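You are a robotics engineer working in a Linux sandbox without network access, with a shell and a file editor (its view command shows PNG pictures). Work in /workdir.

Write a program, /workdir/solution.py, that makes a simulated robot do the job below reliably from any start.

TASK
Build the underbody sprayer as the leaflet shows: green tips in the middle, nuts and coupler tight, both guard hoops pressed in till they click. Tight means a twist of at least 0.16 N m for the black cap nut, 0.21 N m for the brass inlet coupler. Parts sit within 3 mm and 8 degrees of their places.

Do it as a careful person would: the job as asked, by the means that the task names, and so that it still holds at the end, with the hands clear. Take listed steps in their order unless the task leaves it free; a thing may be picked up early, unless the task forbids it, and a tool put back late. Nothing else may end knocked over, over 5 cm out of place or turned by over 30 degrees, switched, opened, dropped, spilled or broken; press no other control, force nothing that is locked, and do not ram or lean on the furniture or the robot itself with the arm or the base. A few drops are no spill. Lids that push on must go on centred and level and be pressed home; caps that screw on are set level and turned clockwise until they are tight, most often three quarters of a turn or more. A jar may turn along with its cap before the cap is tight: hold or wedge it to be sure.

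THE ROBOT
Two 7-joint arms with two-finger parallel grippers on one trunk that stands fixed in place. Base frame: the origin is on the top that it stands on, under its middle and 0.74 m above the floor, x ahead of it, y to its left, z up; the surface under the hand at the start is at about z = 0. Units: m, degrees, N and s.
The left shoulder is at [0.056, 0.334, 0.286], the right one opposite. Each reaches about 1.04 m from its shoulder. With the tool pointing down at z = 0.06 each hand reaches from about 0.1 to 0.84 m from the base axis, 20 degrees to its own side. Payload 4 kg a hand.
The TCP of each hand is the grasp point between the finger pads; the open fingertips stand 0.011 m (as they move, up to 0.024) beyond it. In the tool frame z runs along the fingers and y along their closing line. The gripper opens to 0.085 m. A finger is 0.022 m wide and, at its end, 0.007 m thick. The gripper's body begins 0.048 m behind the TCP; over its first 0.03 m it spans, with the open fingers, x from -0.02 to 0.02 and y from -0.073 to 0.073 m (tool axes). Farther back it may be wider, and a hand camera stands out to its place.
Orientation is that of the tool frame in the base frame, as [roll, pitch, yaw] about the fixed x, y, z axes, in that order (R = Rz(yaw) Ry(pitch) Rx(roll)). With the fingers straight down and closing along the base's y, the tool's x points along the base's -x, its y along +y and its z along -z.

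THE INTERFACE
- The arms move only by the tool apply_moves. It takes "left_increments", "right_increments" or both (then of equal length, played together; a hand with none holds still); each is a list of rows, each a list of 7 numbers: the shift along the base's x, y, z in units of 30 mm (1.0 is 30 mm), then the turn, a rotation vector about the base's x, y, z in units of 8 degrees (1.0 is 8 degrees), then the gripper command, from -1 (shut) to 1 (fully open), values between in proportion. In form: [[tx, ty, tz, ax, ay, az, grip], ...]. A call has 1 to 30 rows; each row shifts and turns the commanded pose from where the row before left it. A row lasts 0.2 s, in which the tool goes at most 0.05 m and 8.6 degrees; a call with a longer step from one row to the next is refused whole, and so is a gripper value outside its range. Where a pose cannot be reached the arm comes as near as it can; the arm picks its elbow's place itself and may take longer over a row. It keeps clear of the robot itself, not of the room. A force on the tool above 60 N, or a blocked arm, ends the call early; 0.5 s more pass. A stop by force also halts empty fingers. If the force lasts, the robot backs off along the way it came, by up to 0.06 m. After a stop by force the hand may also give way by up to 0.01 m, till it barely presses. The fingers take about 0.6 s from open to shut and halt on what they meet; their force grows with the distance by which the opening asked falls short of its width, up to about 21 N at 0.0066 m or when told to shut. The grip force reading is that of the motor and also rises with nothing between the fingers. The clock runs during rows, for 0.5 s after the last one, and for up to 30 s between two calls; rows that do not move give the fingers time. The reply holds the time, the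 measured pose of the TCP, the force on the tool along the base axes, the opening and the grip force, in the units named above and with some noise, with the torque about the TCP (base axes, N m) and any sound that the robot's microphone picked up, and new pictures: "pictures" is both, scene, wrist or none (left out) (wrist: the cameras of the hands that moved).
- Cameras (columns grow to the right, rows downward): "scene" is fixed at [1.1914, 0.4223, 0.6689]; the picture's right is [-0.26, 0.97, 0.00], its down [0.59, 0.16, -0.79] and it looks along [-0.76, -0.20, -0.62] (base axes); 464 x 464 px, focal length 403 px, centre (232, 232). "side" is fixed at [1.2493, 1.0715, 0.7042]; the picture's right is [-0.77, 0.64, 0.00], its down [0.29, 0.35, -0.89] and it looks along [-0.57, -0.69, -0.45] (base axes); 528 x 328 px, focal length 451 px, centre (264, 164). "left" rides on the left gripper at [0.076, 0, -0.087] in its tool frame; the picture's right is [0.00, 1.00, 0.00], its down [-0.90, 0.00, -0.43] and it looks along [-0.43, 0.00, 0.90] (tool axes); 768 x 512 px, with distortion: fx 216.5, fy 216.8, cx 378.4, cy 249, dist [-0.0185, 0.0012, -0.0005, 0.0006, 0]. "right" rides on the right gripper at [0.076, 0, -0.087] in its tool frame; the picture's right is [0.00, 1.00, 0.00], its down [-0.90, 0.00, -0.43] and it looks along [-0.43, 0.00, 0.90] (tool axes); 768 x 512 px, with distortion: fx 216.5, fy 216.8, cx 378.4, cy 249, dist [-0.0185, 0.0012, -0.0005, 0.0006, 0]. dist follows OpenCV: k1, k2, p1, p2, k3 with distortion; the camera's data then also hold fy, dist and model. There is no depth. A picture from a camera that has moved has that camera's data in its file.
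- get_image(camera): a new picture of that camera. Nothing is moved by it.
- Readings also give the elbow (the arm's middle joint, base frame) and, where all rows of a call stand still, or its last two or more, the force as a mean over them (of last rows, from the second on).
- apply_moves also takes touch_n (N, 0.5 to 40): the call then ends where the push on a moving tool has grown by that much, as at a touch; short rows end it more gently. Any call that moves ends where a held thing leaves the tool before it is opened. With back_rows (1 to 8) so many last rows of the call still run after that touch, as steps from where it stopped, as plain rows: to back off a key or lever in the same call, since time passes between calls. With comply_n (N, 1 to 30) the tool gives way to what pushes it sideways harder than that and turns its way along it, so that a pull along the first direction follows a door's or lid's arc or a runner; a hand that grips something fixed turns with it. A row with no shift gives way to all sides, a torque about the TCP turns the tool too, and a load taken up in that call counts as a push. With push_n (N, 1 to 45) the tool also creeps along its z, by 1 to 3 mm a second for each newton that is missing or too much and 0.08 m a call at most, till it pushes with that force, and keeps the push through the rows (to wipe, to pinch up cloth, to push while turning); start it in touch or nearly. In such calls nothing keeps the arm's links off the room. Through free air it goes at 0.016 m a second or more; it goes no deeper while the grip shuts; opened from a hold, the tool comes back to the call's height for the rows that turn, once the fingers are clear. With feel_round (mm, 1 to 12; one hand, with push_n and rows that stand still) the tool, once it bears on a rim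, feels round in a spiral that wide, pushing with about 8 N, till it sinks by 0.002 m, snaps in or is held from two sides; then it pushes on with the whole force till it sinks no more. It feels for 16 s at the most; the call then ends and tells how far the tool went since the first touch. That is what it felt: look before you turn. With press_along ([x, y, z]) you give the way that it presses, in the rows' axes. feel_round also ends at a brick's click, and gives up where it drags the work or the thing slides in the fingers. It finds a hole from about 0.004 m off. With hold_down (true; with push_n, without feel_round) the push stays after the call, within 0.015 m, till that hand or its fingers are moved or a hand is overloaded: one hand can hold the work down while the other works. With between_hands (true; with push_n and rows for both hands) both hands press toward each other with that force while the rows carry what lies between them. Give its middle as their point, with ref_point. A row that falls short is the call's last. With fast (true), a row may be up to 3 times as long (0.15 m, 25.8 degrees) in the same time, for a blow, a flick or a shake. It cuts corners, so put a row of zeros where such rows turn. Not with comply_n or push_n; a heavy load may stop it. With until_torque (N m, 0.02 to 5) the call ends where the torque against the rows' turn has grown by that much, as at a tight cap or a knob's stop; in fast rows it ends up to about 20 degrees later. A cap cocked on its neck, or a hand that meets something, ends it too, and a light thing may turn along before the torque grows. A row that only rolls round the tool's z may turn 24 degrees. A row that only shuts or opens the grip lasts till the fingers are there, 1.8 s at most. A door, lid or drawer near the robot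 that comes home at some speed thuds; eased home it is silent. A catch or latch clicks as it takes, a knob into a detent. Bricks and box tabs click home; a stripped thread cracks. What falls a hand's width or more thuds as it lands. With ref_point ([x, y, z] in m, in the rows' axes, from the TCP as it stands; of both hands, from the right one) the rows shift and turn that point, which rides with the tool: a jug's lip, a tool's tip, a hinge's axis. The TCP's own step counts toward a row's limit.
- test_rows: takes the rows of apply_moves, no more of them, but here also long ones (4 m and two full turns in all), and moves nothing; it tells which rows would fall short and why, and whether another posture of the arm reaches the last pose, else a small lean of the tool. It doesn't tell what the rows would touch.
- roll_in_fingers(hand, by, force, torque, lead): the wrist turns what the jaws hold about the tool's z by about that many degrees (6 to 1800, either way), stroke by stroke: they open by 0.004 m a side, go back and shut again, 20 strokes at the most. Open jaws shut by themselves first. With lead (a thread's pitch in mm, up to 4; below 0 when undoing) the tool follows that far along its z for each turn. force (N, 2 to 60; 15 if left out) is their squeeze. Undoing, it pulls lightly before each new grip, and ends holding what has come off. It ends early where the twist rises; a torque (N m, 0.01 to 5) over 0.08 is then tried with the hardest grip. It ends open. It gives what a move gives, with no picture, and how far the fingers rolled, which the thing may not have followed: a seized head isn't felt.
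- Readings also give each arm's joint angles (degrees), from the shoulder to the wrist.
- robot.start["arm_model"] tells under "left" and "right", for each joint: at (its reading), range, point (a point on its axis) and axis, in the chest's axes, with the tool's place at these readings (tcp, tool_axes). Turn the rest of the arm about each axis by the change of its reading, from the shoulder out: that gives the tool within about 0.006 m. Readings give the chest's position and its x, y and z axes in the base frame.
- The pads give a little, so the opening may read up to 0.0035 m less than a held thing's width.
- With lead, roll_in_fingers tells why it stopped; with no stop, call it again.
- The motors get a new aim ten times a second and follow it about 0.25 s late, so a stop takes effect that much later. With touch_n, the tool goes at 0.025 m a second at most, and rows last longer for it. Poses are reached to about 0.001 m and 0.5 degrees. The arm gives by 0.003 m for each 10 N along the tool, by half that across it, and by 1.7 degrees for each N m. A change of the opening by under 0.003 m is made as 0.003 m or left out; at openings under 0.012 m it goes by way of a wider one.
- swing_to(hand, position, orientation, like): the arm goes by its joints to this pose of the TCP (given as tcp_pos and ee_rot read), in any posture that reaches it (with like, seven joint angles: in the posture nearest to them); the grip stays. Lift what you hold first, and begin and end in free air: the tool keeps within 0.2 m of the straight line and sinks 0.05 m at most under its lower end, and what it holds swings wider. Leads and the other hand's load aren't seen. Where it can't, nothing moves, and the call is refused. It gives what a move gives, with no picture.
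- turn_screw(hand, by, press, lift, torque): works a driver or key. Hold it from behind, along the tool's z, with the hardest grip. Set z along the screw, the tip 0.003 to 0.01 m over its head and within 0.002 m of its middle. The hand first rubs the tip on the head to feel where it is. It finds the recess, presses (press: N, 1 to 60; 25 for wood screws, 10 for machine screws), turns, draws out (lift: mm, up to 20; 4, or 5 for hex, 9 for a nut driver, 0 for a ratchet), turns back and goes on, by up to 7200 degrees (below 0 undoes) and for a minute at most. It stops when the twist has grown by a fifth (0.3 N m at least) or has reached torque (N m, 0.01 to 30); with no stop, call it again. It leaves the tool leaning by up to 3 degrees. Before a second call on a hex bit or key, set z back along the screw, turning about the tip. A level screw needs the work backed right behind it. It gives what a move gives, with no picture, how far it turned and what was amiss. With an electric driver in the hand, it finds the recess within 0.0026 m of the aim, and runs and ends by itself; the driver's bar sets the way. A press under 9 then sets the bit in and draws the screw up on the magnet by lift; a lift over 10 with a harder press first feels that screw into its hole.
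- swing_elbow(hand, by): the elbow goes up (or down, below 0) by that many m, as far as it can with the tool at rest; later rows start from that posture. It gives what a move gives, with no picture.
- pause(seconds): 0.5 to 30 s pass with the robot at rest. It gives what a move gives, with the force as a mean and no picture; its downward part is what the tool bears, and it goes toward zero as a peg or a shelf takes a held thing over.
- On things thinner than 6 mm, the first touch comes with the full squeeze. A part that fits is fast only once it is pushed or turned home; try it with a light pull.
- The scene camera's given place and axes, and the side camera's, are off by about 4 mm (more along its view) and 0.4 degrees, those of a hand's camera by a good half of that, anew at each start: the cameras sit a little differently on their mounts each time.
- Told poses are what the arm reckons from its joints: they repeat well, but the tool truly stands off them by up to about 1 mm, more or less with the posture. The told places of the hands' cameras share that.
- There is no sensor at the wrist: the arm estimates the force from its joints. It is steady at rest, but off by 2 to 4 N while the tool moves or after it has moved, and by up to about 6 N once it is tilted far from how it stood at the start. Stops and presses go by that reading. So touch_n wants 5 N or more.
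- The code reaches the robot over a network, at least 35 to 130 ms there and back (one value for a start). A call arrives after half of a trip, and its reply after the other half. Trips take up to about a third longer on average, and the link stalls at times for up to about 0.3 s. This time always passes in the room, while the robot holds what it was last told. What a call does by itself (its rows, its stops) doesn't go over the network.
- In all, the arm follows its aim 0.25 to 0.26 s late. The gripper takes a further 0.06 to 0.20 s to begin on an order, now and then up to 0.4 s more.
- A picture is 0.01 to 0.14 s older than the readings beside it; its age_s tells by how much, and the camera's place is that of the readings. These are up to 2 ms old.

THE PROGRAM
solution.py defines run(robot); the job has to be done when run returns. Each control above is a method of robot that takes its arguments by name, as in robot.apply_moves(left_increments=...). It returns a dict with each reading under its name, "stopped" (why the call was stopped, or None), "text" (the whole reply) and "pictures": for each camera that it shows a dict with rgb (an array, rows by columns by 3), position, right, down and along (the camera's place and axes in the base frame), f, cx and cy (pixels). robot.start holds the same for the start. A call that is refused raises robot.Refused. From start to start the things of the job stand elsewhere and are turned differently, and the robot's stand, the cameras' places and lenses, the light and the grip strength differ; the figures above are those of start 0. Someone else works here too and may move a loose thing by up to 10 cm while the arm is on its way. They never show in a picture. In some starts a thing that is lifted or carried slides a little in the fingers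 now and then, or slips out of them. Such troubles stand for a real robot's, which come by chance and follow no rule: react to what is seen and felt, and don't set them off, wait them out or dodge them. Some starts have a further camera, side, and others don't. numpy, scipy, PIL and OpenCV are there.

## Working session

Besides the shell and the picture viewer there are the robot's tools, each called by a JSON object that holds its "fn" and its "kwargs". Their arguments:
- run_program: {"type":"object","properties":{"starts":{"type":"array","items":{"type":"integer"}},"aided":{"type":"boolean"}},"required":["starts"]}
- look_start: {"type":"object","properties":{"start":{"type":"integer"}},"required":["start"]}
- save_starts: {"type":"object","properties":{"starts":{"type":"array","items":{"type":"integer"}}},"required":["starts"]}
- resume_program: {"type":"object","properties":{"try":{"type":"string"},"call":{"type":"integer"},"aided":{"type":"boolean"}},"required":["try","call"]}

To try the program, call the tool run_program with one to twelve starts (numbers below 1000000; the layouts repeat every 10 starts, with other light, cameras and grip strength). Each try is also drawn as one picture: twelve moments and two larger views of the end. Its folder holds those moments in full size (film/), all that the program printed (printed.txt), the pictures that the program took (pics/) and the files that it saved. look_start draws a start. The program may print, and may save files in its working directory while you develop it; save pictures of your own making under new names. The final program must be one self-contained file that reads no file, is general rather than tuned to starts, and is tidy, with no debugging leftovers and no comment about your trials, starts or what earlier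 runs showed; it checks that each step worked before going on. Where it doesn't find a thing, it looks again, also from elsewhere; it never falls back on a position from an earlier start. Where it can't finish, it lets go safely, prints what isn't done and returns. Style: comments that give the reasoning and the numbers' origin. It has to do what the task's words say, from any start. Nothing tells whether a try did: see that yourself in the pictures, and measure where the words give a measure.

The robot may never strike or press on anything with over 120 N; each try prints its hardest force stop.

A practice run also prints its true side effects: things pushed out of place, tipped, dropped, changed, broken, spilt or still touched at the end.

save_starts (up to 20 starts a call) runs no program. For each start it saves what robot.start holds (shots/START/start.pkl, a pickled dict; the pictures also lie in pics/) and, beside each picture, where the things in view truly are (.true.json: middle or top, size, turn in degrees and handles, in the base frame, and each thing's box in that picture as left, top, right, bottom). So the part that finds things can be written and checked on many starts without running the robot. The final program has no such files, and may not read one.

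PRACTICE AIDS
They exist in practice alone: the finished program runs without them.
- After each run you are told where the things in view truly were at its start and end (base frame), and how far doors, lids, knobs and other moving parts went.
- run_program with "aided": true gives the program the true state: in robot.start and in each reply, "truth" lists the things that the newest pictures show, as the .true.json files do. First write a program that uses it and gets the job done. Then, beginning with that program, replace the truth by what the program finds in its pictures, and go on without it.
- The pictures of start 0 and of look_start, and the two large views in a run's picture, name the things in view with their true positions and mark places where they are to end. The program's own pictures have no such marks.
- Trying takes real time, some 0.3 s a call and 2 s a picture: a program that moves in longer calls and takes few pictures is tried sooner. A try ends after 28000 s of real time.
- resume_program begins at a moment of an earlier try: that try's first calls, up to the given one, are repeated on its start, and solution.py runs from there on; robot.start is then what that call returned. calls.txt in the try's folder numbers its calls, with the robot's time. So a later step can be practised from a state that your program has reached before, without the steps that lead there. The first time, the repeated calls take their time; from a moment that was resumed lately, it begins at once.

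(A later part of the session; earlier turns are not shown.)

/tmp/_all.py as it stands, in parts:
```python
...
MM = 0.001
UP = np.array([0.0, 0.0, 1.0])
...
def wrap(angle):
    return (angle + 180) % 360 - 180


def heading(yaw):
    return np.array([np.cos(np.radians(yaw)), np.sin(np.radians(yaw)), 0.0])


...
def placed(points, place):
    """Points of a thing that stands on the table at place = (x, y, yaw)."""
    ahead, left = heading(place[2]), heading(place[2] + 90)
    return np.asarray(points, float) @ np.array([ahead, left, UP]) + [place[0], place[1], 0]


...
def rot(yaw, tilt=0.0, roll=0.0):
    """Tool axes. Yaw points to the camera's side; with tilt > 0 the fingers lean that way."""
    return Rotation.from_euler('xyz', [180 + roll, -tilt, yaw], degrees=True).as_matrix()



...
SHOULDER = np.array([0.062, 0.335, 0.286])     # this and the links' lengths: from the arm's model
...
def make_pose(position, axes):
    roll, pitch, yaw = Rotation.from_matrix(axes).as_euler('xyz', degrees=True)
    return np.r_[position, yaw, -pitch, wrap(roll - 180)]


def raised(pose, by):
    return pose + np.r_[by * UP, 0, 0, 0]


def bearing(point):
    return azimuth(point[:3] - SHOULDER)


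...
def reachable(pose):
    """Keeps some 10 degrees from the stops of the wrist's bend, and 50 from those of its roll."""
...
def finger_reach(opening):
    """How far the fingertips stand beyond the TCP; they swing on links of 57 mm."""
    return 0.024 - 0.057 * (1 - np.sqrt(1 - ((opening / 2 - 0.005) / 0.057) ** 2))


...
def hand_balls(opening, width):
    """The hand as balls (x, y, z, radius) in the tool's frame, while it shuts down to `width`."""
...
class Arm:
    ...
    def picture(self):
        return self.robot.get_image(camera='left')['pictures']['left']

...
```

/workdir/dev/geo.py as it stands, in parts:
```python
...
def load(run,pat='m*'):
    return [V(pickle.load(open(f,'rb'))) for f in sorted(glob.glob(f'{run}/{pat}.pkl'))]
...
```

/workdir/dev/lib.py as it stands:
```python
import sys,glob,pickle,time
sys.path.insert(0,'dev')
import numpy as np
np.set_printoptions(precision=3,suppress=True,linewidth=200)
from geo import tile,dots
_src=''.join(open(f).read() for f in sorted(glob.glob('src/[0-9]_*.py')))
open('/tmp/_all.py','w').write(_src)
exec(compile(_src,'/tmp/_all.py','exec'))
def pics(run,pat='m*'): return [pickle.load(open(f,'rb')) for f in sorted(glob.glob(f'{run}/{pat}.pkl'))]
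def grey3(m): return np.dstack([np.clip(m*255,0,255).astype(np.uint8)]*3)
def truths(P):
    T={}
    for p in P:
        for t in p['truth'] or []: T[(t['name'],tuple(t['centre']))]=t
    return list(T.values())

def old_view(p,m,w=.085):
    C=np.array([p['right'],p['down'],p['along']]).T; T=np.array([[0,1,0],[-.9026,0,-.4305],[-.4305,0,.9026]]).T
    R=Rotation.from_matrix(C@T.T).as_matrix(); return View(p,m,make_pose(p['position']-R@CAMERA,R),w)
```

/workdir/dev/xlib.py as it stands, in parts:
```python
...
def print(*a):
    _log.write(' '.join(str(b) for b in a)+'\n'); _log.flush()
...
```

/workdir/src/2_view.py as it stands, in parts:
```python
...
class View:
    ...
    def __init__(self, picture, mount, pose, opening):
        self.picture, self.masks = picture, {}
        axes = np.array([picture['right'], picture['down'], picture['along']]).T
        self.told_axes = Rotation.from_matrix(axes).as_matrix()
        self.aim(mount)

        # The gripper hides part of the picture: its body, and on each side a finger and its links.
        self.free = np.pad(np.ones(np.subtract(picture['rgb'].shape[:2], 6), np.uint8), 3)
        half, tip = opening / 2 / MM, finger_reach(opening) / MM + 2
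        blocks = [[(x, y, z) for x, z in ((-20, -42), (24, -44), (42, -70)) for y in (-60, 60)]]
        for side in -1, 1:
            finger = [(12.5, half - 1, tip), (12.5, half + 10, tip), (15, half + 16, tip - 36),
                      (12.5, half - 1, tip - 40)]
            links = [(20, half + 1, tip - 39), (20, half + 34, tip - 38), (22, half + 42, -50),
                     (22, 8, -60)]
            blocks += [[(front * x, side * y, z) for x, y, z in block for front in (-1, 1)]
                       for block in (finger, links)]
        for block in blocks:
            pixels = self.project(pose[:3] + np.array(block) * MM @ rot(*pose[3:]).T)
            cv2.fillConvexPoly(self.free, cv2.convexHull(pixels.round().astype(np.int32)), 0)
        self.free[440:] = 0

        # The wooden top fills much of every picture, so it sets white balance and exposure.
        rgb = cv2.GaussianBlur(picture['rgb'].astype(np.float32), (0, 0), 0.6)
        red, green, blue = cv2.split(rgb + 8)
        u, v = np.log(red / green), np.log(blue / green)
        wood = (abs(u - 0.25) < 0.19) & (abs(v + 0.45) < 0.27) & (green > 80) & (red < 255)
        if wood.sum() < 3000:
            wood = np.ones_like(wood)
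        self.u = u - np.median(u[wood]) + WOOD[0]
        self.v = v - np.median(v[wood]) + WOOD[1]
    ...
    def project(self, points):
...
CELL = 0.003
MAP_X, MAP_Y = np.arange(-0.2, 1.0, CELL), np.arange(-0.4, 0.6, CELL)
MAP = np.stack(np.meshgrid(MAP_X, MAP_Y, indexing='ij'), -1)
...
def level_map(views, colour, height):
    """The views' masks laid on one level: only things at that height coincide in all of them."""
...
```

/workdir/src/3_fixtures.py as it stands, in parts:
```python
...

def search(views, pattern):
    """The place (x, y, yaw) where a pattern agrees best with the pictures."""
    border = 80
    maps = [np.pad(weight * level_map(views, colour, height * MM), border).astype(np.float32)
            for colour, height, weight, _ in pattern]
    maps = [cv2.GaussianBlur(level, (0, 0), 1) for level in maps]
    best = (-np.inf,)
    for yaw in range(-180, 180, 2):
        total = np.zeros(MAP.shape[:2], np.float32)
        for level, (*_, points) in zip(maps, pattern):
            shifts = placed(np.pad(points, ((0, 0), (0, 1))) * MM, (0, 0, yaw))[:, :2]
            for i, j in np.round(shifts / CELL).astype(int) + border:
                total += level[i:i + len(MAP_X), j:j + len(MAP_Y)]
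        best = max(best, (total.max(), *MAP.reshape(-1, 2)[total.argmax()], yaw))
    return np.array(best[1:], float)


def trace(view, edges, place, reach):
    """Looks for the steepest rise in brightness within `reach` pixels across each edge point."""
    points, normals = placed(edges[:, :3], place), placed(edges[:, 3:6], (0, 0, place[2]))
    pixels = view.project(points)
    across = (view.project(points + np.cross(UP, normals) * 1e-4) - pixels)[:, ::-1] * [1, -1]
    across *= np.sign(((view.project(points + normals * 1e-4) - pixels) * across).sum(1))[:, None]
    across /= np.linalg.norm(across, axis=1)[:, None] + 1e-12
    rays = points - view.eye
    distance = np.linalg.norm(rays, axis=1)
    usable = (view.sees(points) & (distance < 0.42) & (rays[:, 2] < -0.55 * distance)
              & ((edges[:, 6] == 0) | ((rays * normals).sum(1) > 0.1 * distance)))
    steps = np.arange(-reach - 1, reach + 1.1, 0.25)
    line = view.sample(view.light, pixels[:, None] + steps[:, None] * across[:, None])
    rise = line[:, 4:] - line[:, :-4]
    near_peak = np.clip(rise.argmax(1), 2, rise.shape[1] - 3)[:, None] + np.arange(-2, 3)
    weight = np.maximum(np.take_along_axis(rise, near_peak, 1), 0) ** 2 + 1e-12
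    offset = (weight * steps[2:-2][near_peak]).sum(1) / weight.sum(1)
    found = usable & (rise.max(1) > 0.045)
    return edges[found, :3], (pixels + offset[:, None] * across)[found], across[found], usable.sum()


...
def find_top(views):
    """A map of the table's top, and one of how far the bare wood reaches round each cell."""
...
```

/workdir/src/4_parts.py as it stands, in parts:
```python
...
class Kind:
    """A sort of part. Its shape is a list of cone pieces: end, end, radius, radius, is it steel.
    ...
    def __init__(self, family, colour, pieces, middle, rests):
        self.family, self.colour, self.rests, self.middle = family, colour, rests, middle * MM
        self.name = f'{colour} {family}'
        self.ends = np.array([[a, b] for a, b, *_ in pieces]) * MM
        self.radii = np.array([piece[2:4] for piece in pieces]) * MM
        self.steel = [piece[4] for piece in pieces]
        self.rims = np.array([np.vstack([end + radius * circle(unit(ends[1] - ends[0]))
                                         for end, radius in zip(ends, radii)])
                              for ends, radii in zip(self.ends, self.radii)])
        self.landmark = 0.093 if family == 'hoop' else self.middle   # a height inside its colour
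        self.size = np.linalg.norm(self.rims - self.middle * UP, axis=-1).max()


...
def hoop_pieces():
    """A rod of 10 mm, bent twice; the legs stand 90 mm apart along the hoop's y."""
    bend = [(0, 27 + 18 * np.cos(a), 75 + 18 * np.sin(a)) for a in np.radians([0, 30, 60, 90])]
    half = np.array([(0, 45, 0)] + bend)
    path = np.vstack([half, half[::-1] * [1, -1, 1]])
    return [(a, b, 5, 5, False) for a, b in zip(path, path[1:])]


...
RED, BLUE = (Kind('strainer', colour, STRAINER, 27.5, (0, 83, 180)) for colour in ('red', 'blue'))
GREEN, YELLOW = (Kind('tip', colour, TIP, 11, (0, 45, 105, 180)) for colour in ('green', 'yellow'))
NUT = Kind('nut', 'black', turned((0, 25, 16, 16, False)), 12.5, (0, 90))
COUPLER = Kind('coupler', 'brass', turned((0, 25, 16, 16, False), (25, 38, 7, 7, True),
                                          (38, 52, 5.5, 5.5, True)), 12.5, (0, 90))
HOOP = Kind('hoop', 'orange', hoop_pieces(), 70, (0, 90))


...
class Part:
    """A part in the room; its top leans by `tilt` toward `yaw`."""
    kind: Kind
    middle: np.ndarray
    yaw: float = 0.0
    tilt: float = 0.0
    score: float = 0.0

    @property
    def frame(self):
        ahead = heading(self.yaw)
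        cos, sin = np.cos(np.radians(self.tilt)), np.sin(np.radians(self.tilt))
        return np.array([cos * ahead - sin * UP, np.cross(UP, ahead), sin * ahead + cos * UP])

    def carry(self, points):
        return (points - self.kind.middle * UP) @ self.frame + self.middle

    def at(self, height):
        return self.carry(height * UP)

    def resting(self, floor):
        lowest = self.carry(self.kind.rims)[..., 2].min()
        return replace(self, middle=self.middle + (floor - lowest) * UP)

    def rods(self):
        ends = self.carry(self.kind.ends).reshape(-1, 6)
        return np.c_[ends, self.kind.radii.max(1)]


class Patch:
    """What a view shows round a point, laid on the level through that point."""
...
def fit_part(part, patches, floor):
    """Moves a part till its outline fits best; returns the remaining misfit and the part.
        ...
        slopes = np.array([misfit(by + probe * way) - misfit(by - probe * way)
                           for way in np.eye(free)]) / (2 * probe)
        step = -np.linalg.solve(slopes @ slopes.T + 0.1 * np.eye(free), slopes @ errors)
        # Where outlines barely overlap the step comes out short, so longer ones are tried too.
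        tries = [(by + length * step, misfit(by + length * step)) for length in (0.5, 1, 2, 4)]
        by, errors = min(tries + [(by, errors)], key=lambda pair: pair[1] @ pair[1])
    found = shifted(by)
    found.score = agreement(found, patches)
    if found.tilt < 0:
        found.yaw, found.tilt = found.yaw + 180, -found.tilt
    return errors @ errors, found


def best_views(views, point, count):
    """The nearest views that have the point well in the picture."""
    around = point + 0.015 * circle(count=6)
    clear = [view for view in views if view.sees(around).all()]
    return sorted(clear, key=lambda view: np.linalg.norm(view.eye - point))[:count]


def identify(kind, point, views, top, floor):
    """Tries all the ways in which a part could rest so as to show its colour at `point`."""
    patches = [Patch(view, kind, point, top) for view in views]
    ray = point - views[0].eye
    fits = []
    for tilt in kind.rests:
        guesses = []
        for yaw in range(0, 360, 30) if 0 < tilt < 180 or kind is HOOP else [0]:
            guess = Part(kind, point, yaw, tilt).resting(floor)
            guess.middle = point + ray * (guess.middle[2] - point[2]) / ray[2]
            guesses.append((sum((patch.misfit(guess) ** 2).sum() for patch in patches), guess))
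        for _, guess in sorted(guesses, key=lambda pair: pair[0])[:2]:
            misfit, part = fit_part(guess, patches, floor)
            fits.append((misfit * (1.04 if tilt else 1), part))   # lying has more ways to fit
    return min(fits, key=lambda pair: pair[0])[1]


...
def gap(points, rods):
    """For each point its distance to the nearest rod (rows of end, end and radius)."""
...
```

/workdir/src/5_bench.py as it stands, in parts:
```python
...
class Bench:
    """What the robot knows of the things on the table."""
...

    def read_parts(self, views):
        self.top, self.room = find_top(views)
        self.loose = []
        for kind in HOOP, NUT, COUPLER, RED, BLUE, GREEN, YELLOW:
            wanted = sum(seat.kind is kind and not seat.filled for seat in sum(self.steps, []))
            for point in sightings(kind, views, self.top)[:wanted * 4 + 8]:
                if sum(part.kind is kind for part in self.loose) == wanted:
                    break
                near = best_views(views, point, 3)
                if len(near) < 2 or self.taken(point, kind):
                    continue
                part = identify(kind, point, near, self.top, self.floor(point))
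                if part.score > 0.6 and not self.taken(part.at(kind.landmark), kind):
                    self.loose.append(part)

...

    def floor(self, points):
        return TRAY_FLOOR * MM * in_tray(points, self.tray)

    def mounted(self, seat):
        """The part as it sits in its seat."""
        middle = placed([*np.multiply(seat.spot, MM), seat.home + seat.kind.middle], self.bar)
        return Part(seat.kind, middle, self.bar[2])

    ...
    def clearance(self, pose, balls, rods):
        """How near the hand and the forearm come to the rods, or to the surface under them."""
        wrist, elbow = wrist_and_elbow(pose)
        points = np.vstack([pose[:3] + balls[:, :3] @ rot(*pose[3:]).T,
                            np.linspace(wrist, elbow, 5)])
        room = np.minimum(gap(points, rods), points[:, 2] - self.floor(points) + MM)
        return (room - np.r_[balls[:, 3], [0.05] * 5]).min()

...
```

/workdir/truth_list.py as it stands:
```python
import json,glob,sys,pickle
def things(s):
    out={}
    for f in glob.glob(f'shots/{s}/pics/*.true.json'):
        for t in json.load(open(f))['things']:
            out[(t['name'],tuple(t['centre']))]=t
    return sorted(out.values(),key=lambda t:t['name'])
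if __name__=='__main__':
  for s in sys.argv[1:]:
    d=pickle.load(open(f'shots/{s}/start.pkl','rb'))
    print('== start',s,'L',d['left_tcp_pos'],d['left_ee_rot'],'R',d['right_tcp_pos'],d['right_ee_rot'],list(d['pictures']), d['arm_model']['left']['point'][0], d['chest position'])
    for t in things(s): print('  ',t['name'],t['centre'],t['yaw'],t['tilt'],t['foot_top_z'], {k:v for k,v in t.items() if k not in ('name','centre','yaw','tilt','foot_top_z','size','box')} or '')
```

View /workdir/v/a.png

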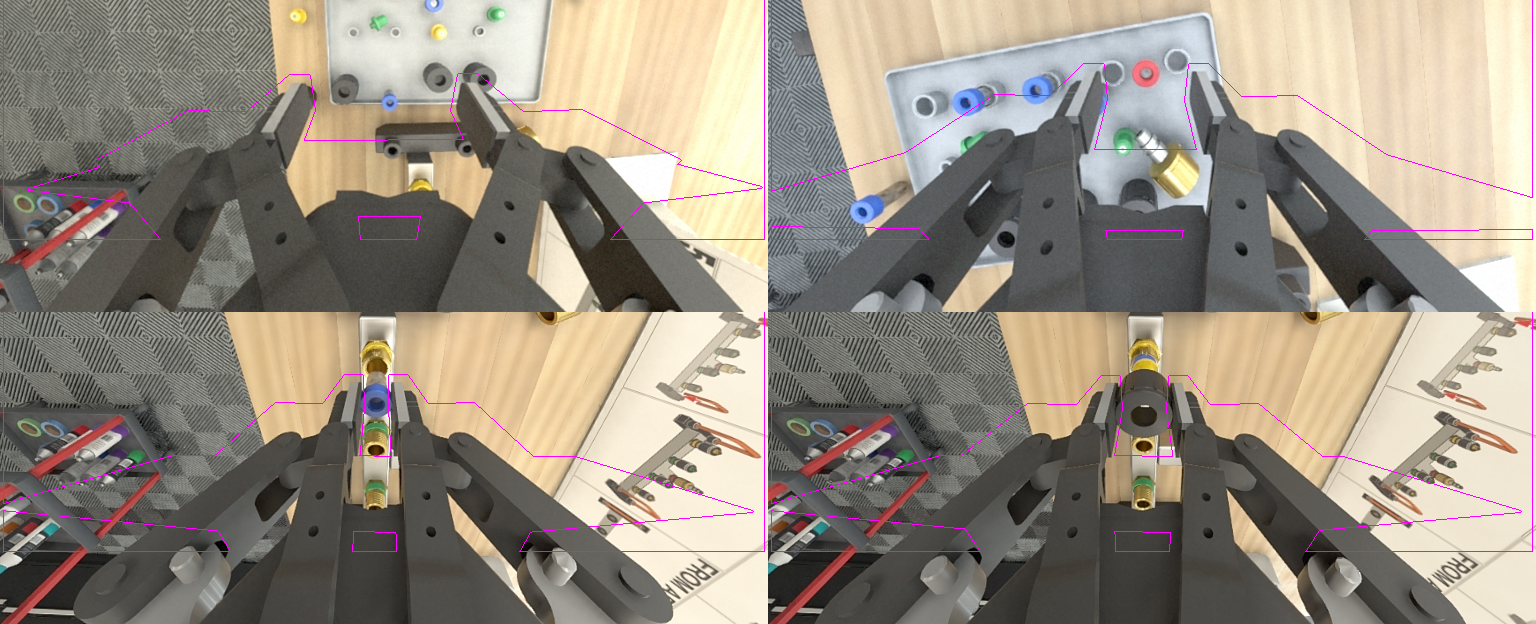

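```bash
cd /workdir; python3 - <<'E'
s=open('src/2_view.py').read()
a=s.index('        # The gripper hides'); b=s.index('        # The wooden top fills')
s=s[:a]+'''        # The gripper hides the foot of the picture, all but the gap between its fingers.
        self.free = np.pad(np.ones(np.subtract(picture['rgb'].shape[:2], 6), np.uint8), 3)
        self.free[352:, 150:610] = 0
        half, tip = opening / 2, finger_reach(opening) + MM
        for side in -1, 1:
            finger = [(x, side * (half + y), tip - back) for x, y, back
                      in product((-0.0115, 0.0115), (-0.0005, 0.009), (0, 0.04))]
            pixels = self.project(pose[:3] + np.array(finger) @ rot(*pose[3:]).T)
            links = [(380 + side * x, row) for x, row in ((215, 335), (390, 440), (390, 512), (90, 512))]
            corners = np.vstack([pixels, links]).round().astype(np.int32)
            cv2.fillConvexPoly(self.free, cv2.convexHull(corners), 0)

'''+s[b:]
open('src/2_view.py','w').write(s)

s=open('src/3_fixtures.py').read()
a=s.index('def search'); b=s.index('def trace')
s=s[:a]+'''def matches(views, pattern, yaws):
    """Maps of how well a pattern agrees with the pictures at each cell, and at which yaw."""
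    border = 80
    maps = [np.pad(weight * level_map(views, colour, height * MM), border)
            for colour, height, weight, _ in pattern]
    maps = [cv2.GaussianBlur(level, (0, 0), 1) for level in maps]
    best, best_yaw = np.full(MAP.shape[:2], -np.inf), np.zeros(MAP.shape[:2])
    for yaw in yaws:
        total = np.zeros(MAP.shape[:2], np.float32)
        for level, (*_, points) in zip(maps, pattern):
            shifts = placed(np.pad(points, ((0, 0), (0, 1))) * MM, (0, 0, yaw))[:, :2]
            for i, j in np.round(shifts / CELL).astype(int) + border:
                total += level[i:i + len(MAP_X), j:j + len(MAP_Y)]
        best_yaw[total > best] = yaw
        best = np.maximum(best, total)
    return best / sum(max(weight, 0) * len(points) for _, _, weight, points in pattern), best_yaw


def search(views, pattern):
    """The place (x, y, yaw) where a pattern agrees best."""
    score, yaw = matches(views, pattern, range(-180, 180, 2))
    cell = np.unravel_index(score.argmax(), score.shape)
    return np.r_[MAP[cell], yaw[cell]]


'''+s[b:]
open('src/3_fixtures.py','w').write(s)

s=open('src/4_parts.py').read()
s=s.replace("""HOOP = Kind('hoop', 'orange', hoop_pieces(), 70, (0, 90))
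""","""HOOP = Kind('hoop', 'orange', hoop_pieces(), 70, (0,))
HOOP_PATTERN = [('orange', 97, 1, [(0, y) for y in (-26, -13, 0, 13, 26)]),
                ('orange', 75, 1, [(0, -45), (0, 45)]), ('orange', 45, 1, [(0, -45), (0, 45)])]
""")
a=s.index('def identify'); b=s.index('def gap')
s=s[:a]+'''def identify(seen, views, top, floor):
    """Tries all the ways in which a part could rest so as to show its colour where it was seen."""
    kind, point = seen.kind, seen.middle
    patches = [Patch(view, kind, point, top) for view in views]
    ray = point - views[0].eye
    fits = []
    for tilt in kind.rests:
        guesses = []
        for yaw in seen.yaw + np.arange(0, 360, 30 if 0 < tilt < 180 else 360):
            guess = Part(kind, point, yaw, tilt).resting(floor)
            guess.middle = point + ray * (guess.middle[2] - point[2]) / ray[2]
            guesses.append((sum((patch.misfit(guess) ** 2).sum() for patch in patches), guess))
        for _, guess in sorted(guesses, key=lambda pair: pair[0])[:2]:
            misfit, part = fit_part(guess, patches, floor)
            if part.tilt in (0, 180):
                fits.append((misfit, part))
            elif 20 < part.tilt < 160:
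                fits.append((1.1 * misfit, part))   # lying has more ways to fit by chance
    return min(fits, key=lambda pair: pair[0])[1]


def sightings(kind, views, top):
    """Guesses for parts where the views agree on their colour, the clearest first."""
    if kind is HOOP:
        maps = [(*matches(views, HOOP_PATTERN, range(0, 180, 4)), 0.074)]
    else:
        blur = 2.5 if kind in (NUT, COUPLER) else 1.2
        maps = [(cv2.GaussianBlur(level_map(views, kind.colour, z), (0, 0), blur), 0 * top, z)
                for z in ((0.03, 0.01) if kind.family == 'strainer' else (0.016,))]
    found = []
    for level, yaws, z in maps:
        peaks = (level == cv2.dilate(level, np.ones((7, 7)))) & (level > 0.35) & (top > 0)
        found += [Part(kind, np.r_[xy, z], float(yaw), 0, value)
                  for xy, yaw, value in zip(MAP[peaks], yaws[peaks], level[peaks])]
    return sorted(found, key=lambda part: -part.score)


'''+s[b:]
s=s.replace("    if found.tilt < 0:\n        found.yaw, found.tilt = found.yaw + 180, -found.tilt\n","")
s=s.replace("""    def carry(self, points):""","""    @property
    def upright(self):
        return self.tilt == 0

    def carry(self, points):""")
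open('src/4_parts.py','w').write(s)

s=open('src/5_bench.py').read()
a=s.index('    def read_parts'); b=s.index('    def floor')
s=s[:a]+'''    def read_parts(self, views, kinds):
        self.top, self.room = find_top(views)
        self.loose = []
        for kind in kinds:
            wanted = sum(seat.kind is kind and not seat.filled for seat in sum(self.steps, []))
            for seen in sightings(kind, views, self.top)[:4 * wanted + 12]:
                if sum(part.kind is kind for part in self.loose) == wanted:
                    break
                near = best_views(views, seen.middle, 3)
                if len(near) > 1 and not self.known(seen):
                    part = identify(seen, near, self.top, self.floor(seen.middle))
                    if part.score > 0.6 and not self.known(part):
                        self.loose.append(part)

    def known(self, part):
        """Whether the part would lie in something that is known already."""
        point, room = (part.at(0.093), 0.02) if part.kind is HOOP else (part.middle, 0.002)
        return gap(point[None], self.rods(tray=False))[0] < room

'''+s[b:]
open('src/5_bench.py','w').write(s)
s=open('src/4_parts.py').read()
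s=s.replace("""        self.landmark = 0.093 if family == 'hoop' else self.middle   # a height inside its colour
""","")
open('src/4_parts.py','w').write(s)
E
cat > src/6_plan.py <<'E'


# ---------------------------------------------------------------- choosing grips

HOVER = 0.045   # the hand comes straight down from this much higher

# Standing parts: the width gripped, the fingertips' height over the base, and how much higher
# they must be for each unit of slope. That clears rings, the tray's rim and a tip's flange.
STANDING = {'strainer': (0.0186, 0.023, 0.003), 'tip': (0.0125, 0.0108, 0.007),
            'nut': (0.032, 0.009, 0.011), 'coupler': (0.032, 0.009, 0.011),
            'hoop': (0.010, 0.085, 0.0)}


def ways_to_turn(part):
    """Lists (height and width of the grip, the tilt to set the part down at, cost).

    Fingers that lean 45 degrees one way can lean as much the other way, and so stand a part up.
    A tip needs two goes: by its flange till it rests on its stub, then by its body.
    """
    if part.kind.family == 'tip':
        flange, body = (0.00725, 0.0186), (0.0155, 0.0125)
        if part.tilt < 80:
            return [(*body, 0, 0), (*flange, 45, 8)]
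        return [(*flange, 45, 0), (*flange, 105, 8)]
    hold = (part.kind.middle, STANDING[part.kind.family][0])
    return [(*hold, 0, 0), (*hold, part.kind.rests[1], 8)]


@dataclass
class Grasp:
    """How to take a part. With a goal, it is to be set down again as that, the tool at `axes`."""
    part: Part
    pose: np.ndarray
    width: float
    opening: float
    cost: float
    goal: Part = None
    axes: np.ndarray = None

    @property
    def balls(self):
        return hand_balls(self.opening, self.width)


def crowding(room):
    """The cost of passing things this closely; places are known to about a millimetre."""
    return max(0, 4 - room / MM) ** 2 / 4


def standing_pose(part, yaw, tilt, higher=0.0):
    width, height, per_slope = STANDING[part.kind.family]
    tips = part.at(height + higher + per_slope * abs(np.tan(np.radians(tilt))))
    return np.r_[tips - finger_reach(width) * rot(yaw, tilt)[:, 2], yaw, tilt, 0]


def yaws_for(part):
    if part.kind is HOOP:   # the fingers shut across its top bar
        return wrap(part.yaw + np.array([-90.0, 90.0]))
    return np.arange(-170.0, 171, 10)


def seat_yaws(bench, seat, tilt):
    """The longest run of yaws at which the hand can work at a seat with this tilt."""
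    part, rods = bench.mounted(seat), bench.rods()
    rods = rods[np.hypot(*(rods[:, :2] - part.middle[:2]).T) > 0.005]   # not the seat's own port
    width = STANDING[seat.kind.family][0]
    runs = [[]]
    for yaw in yaws_for(part):
        pose = standing_pose(part, yaw, tilt)
        if (reachable(pose) and reachable(raised(pose, HOVER))
                and bench.clearance(pose, hand_balls(width + 0.012, width), rods) > 0.005):
            runs[-1].append(yaw)
        else:
            runs.append([])
    return max(runs, key=len)


def plan_taking(bench, part, seat, like=None):
    """The best grasp of a standing part that also lets the hand put it in its seat."""
    width, rods = STANDING[part.kind.family][0], bench.rods(without=[part])
    options = []
    for tilt in 0, 7, -7, 14, -14, 21, -21, 28:
        if len(seat_yaws(bench, seat, tilt)) < (7 if seat.kind in (NUT, COUPLER) else 1):
            continue
        for yaw, higher, spare in product(yaws_for(part), (0, 0.0025), (0.005, 0.0025)):
            pose = standing_pose(part, yaw, tilt, higher)
            cost = (0.06 * abs(tilt) + 0.006 * abs(yaw - bearing(pose)) + 300 * (higher - spare)
                    + 1.5 + (0 if like is None else 0.02 * np.linalg.norm(pose[3:] - like[3:])))
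            options.append(Grasp(part, pose, width, width + 2 * spare, cost))
    best = None
    for grasp in sorted(options, key=lambda grasp: grasp.cost):
        if best and grasp.cost > best.cost:
            break
        if reachable(grasp.pose):
            grasp.cost += crowding(bench.clearance(grasp.pose, grasp.balls, rods))
            best = grasp if not best or grasp.cost < best.cost else best
    return best


def free_spots(bench, part):
    """Bare places on the table where the arm works at ease, the handiest first."""
    cells = MAP[::8, ::8][bench.room[::8, ::8] > 0.035]
    spots = np.c_[cells, np.zeros(len(cells))]
    room = np.minimum(gap(spots + 0.02 * UP, bench.rods(without=[part])), 0.08)
    out = np.linalg.norm(cells - SHOULDER[:2], axis=1)
    cost = abs(out - 0.47) - 4 * room + 0.2 * np.linalg.norm(cells - part.middle[:2], axis=1)
    return [spots[i] for i in np.argsort(cost) if room[i] > 0.03][:60]


def plan_setting_down(bench, part, spots, tilt, lean, way, inside, balls):
    """Where the hand, leaning by `lean`, can leave the part so that it is easy to take again."""
    rods, best = bench.rods(without=[part]), (np.inf, None, None)
    for rank, spot in enumerate(spots):
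        for turn in 0, 30, -30, 60, -60, 90, -90, 115, -115:
            cost = 0.03 * rank + 0.006 * abs(turn)
            yaw = bearing(spot) + turn
            goal = Part(part.kind, spot, yaw + (90 - 90 * way), tilt).resting(0)
            # To stand it up from there, the hand will lean the way that the part's top points.
            if cost > best[0] or (tilt and abs(wrap(goal.yaw - bearing(spot))) < 85):
                continue
            pose = np.r_[goal.middle - rot(yaw, lean) @ inside, yaw, lean, 0]
            if reachable(pose) and reachable(raised(pose, HOVER)):
                cost += crowding(bench.clearance(pose, balls[balls[:, 3] > 0], rods) - 0.004)
                if cost < best[0]:
                    best = cost, goal, rot(yaw, lean)
    return best


def plan_turning(bench, part, like=None):
    """The best way to take a part and set it down standing, or at least lying more handily."""
    options = []
    for (height, width, tilt, cost), way, lean in product(ways_to_turn(part), (-1, 1),
                                                          range(-42, 61, 6)):
        end_lean = lean + way * (part.tilt - tilt)
        if not -48 <= end_lean <= 60 or (part.tilt > 150 and tilt == 0):
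            continue
        # A lying part is gripped across; rolled about its axis a little, the hand reaches farther.
        for spin in (0, 8, -8, 16, -16) if 0 < part.tilt < 180 else range(0, 360, 20):
            axes = (Rotation.from_rotvec(spin * part.frame[2], degrees=True).as_matrix()
                    @ rot(part.yaw + (90 - 90 * way), lean))
            for depth, side in product((0.007, 0.005, 0.003, 0.0015), (0, -0.003, 0.003, -0.006, 0.006)):
                point = np.array([side, 0, finger_reach(width) - depth])
                pose = make_pose(part.at(height) - axes @ point, axes)
                price = (cost + 0.0005 * ((lean - 8) ** 2 + (end_lean - 8) ** 2) + 0.1 * abs(pose[5])
                         + 0.006 * abs(pose[3] - bearing(pose)) + 400 * (0.007 - depth)
                         + 150 * abs(side)
                         + (0 if like is None else 0.02 * np.linalg.norm(pose[3:] - like[3:])))
                options.append((price, pose, width, tilt, end_lean, way))

    # The part's own wider pieces are in the fingers' way too.
    others, spots, endings, best = bench.rods(without=[part]), free_spots(bench, part), {}, None
    for price, pose, width, tilt, end_lean, way in sorted(options, key=lambda option: option[0]):
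        if best and price > best.cost:
            break
        if not reachable(pose):
            continue
        rods = np.vstack([others] + [rod for rod in part.rods() if rod[6] > width / 2 + MM])
        inside = (part.middle - pose[:3]) @ rot(*pose[3:])
        cost, opening = min((price + extra + crowding(bench.clearance(
            pose, hand_balls(width + 2 * spare, width), rods) + 1.5 * MM), width + 2 * spare)
            for spare, extra in ((0.005, 0), (0.0025, 0.8)))
        if best and cost > best.cost:
            continue
        balls, key = hand_balls(width + 0.008, width), (width, tilt, end_lean, way)
        if key not in endings:
            endings[key] = plan_setting_down(bench, part, spots, tilt, end_lean, way, inside, balls)
        extra, goal, axes = endings[key]
        if goal:
            lowest = (goal.middle + (balls[:, :3] - inside) @ axes.T)[:, 2] - balls[:, 3]
            cost += extra + crowding(lowest.min() + 3.5 * MM)
            if not best or cost < best.cost:
                best = Grasp(part, pose, width, opening, cost, goal, axes)
    return best


def plan(bench, part, seat, like=None):
    grasp = plan_taking(bench, part, seat, like) if part.upright else None
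    if not grasp and part.kind is not HOOP:
        grasp = plan_turning(bench, part, like)
    return grasp
E
cat > /tmp/t2.py <<'E'
exec(open('dev/lib.py').read())
from truth_list import things
B=pickle.load(open('/tmp/bench.pk','rb'))
K={k.name:k for k in (RED,BLUE,GREEN,YELLOW,NUT,COUPLER,HOOP)}
def show(g): return 'NONE' if not g else 'cost %.1f pose %s open %.3f'%(g.cost,(g.pose*[1000,1000,1000,1,1,1]).round(),g.opening)+('' if not g.goal else ' -> %s yaw %.0f tilt %.0f tool %s'%(g.goal.middle,g.goal.yaw,g.goal.tilt,make_pose(np.zeros(3),g.axes)[3:].round()))
for s in map(int,sys.argv[1:]):
    b=Bench(); b.bar,b.tray,b.leaflet,b.top,b.room,L=B[s]; b.loose=[Part(K[n],m,y,t if t>20 else 0) for n,m,y,t in L if 'hoop' not in n]
    if not any(p.kind is COUPLER for p in b.loose):
        c={20:(.565,.037,-64),21:(.571,.063,23),22:(.595,.03,-23),29:(.541,.059,-13)}[s]; b.loose.append(Part(COUPLER,np.array([c[0],c[1],.016])-.0135*heading(c[2]),c[2],90))
    print('==',s); t0=time.time(); worst=0
    for step in b.steps[:3]:
        for seat in step:
            for it in range(4):
                c=[p for p in b.loose if p.kind is seat.kind]; c.sort(key=lambda p:not p.upright)
                t1=time.time(); g=plan(b,c[0],seat)
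                if not g or g.cost>2 or g.goal: print('  ',c[0].kind.name,c[0].middle,round(c[0].yaw),round(c[0].tilt),show(g),'%.1fs'%(time.time()-t1))
                b.loose.remove(c[0])
                if not g or not g.goal: break
                b.loose.append(g.goal)
            seat.filled=True
    print('  ',[ (lambda r:(r[0],r[-1]) if r else None)([int(a) for a in seat_yaws(b,seat,0)]) for seat in b.steps[2]],'%.1f'%(time.time()-t0))
E
PYTHONPATH=. python3 /tmp/t2.py 20 21 22 23 24 25 26 27 28 29
```

```text
Traceback (most recent call last):
  File "/tmp/t2.py", line 1, in <module>
    exec(open('dev/lib.py').read())
    ~~~~^^^^^^^^^^^^^^^^^^^^^^^^^^^
  File "<string>", line 5, in <module>
  File "/workdir/dev/geo.py", line 1, in <module>
    import pickle,glob,numpy as np,cv2,sys
ModuleNotFoundError: No module named 'cv2'
```

```bash
cd /workdir; sed -i "s/sys.path.insert(0,'dev')/sys.path[:0]=['dev','.']/" dev/lib.py; cp /tmp/t2.py dev/t_plan.py; python3 dev/t_plan.py 20 21 22 23 24 25 26 27 28 29
```

```text
== 20
   brass coupler [0.559 0.049 0.016] -64 90 cost 2.7 pose [563.  42.  30. -64. -30.   0.] open 0.042 -> [0.448 0.056 0.013] yaw -6 tilt 0 tool [-6. 60.  0.] 0.4s
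   [(-130, 100), (-130, 100), (-140, 100), None, (-140, 90)] 2.6
== 21
   green tip [0.734 0.243 0.013] 299 106 cost 6.5 pose [732. 239.  35. -61. -18.   8.] open 0.029 -> [0.52 0.32 0.01] yaw -92 tilt 45 tool [-92.  43.  -0.] 0.7s
   green tip [0.52 0.32 0.01] -92 45 cost 2.5 pose [520. 306.  29.  88.  36.   0.] open 0.022 -> [0.52  0.32  0.011] yaw 178 tilt 0 tool [-2. -9.  0.] 0.8s
   brass coupler [0.559 0.058 0.016] 23 90 cost 2.8 pose [567.  61.  29.  23. -36.   0.] open 0.042 -> [0.52  0.32  0.013] yaw 28 tilt 0 tool [28. 54.  0.] 0.4s
   [(-130, 100), (-140, 100), (-140, 90), (-150, 80), (-150, 90)] 4.2
== 22
   brass coupler [0.583 0.035 0.016] -23 90 cost 8.6 pose [581.  36.  32. -23.   6.   0.] open 0.042 -> [0.472 0.104 0.016] yaw 61 tilt 90 tool [61.  6.  0.] 0.5s
   brass coupler [0.472 0.104 0.016] 61 90 cost 2.7 pose [ 478.  114.   27. -119.   48.    0.] open 0.042 -> [0.448 0.08  0.013] yaw 147 tilt 0 tool [-33. -42.   0.] 0.6s
   [(-150, 80), (-140, 90), (-130, 100), (-130, 110), (-130, 110)] 3.4
== 23
   yellow tip [0.714 0.277 0.015] 268 67 cost 4.5 pose [714. 266.  33.  88.  36.   0.] open 0.022 -> [0.52  0.272 0.011] yaw 172 tilt 0 tool [ -8. -31.   0.] 0.8s
   brass coupler [ 0.681 -0.011  0.017] 72 89 cost 2.5 pose [ 685.    2.   27. -108.   54.   -0.] open 0.042 -> [0.52  0.272 0.013] yaw 172 tilt 0 tool [ -8. -35.   0.] 0.4s
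   [(-140, 90), (-140, 90), (-150, 80), (-160, 70), (-150, 80)] 3.5
== 24
   brass coupler [ 0.654 -0.072  0.015] 336 86 cost 9.1 pose [655. -73.  31. -24.   6.   0.] open 0.042 -> [0.448 0.08  0.016] yaw 57 tilt 90 tool [57.  2.  0.] 0.5s
   brass coupler [0.448 0.08  0.016] 57 90 cost 8.5 pose [ 449.   81.   32. -123.    6.   -0.] open 0.042 -> [0.448 0.08  0.016] yaw 147 tilt 90 tool [-33.   6.   0.] 1.0s
   brass coupler [0.448 0.08  0.016] 147 90 cost 8.0 pose [447.  81.  32. -33.   6.   0.] open 0.042 -> [0.448 0.08  0.016] yaw 147 tilt 90 tool [-33.   6.   0.] 0.4s
   brass coupler [0.448 0.08  0.016] 147 90 cost 8.0 pose [447.  81.  32. -33.   6.   0.] open 0.042 -> [0.448 0.08  0.016] yaw 147 tilt 90 tool [-33.   6.   0.] 0.4s
   [(-150, 80), (-140, 90), (-140, 90), (-140, 100), (-130, 100)] 4.5
== 25
   brass coupler [ 0.693 -0.056  0.016] 265 88 cost 9.0 pose [694. -51.  32. -95.  18.   0.] open 0.042 -> [0.472 0.104 0.016] yaw 61 tilt 90 tool [61. 16.  0.] 0.5s
   brass coupler [0.472 0.104 0.016] 61 90 cost 2.6 pose [ 478.  115.   25. -119.   54.    0.] open 0.042 -> [0.472 0.104 0.013] yaw 151 tilt 0 tool [-29. -36.   0.] 0.4s
   [None, (-130, 100), (-130, 110), (-120, 110), (-120, 120)] 3.1
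== 26
   green tip [0.738 0.243 0.013] 296 107 cost 6.4 pose [739. 241.  36. -64.  -6.   0.] open 0.029 -> [0.52  0.224 0.01 ] yaw -104 tilt 45 tool [-104.   56.    0.] 0.7s
   green tip [0.52  0.224 0.01 ] -104 45 cost 2.1 pose [516. 209.  27.  76.  42.   0.] open 0.022 -> [0.52  0.224 0.011] yaw 166 tilt 0 tool [-14.  -3.   0.] 0.7s
   brass coupler [0.696 0.085 0.019] 32 91 cost 8.9 pose [694.  84.  35.  32.   6.   0.] open 0.042 -> [0.52  0.224 0.016] yaw 76 tilt 90 tool [76.  7.  0.] 0.5s
   brass coupler [0.52  0.224 0.016] 76 90 cost 2.6 pose [ 523.  237.   25. -104.   54.   -0.] open 0.042 -> [0.52  0.224 0.013] yaw 166 tilt 0 tool [-14. -36.   0.] 0.4s
   [(-150, 90), (-150, 80), (-160, 80), (-160, 70), (-160, 80)] 4.8
== 27
   brass coupler [0.467 0.066 0.016] 341 86 cost 2.3 pose [476.  63.  28. -19. -36.   0.] open 0.042 -> [0.424 0.032 0.013] yaw -10 tilt 0 tool [-10.  50.   0.] 0.4s
   [(-140, 100), (-140, 90), None, None, (-160, 80)] 2.3
== 28
   green tip [0.714 0.187 0.014] 262 109 cost 3.5 pose [713. 178.  32.  82.  36.   0.] open 0.029 -> [0.472 0.104 0.01 ] yaw 151 tilt 45 tool [-29. -28.   0.] 0.8s
   green tip [0.472 0.104 0.01 ] 151 45 cost 1.8 pose [460. 111.  29. -29.  36.   0.] open 0.022 -> [0.472 0.104 0.011] yaw 151 tilt 0 tool [-29.  -9.   0.] 0.6s
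   brass coupler [ 0.642 -0.001  0.017] 9 88 cost 8.8 pose [641.  -1.  33.   9.   6.   0.] open 0.042 -> [0.472 0.104 0.016] yaw 61 tilt 90 tool [61.  4.  0.] 0.5s
   brass coupler [0.472 0.104 0.016] 61 90 cost 8.5 pose [ 473.  105.   32. -119.    6.   -0.] open 0.042 -> [0.472 0.104 0.016] yaw 151 tilt 90 tool [-29.   6.   0.] 1.0s
   brass coupler [0.472 0.104 0.016] 151 90 cost 8.0 pose [471. 105.  32. -29.   6.   0.] open 0.042 -> [0.472 0.104 0.016] yaw 151 tilt 90 tool [-29.   6.   0.] 0.6s
   brass coupler [0.472 0.104 0.016] 151 90 cost 8.0 pose [471. 105.  32. -29.   6.   0.] open 0.042 -> [0.472 0.104 0.016] yaw 151 tilt 90 tool [-29.   6.   0.] 0.6s
   [None, (-130, 100), (-130, 100), (-130, 100), (-120, 110)] 6.1
== 29
   blue strainer [ 0.765 -0.005  0.011] 249 78 cost 11.5 pose [760.  -3.  29.  72.  -0. -16.] open 0.029 -> [0.424 0.032 0.01 ] yaw 140 tilt 83 tool [-40.   5.   0.] 0.6s
   blue strainer [0.424 0.032 0.01 ] 140 83 cost 3.1 pose [420.  35.  27. -40.  36.   0.] open 0.029 -> [0.4   0.032 0.028] yaw 168 tilt 0 tool [-12. -47.   0.] 0.4s
   brass coupler [0.528 0.062 0.016] -13 90 cost 2.6 pose [536.  60.  30. -13. -30.   0.] open 0.042 -> [0.448 0.056 0.013] yaw -6 tilt 0 tool [-6. 60.  0.] 0.4s
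   [(-130, 100), (-140, 100), (-140, 100), (-140, 90), (-150, 90)] 3.8
```

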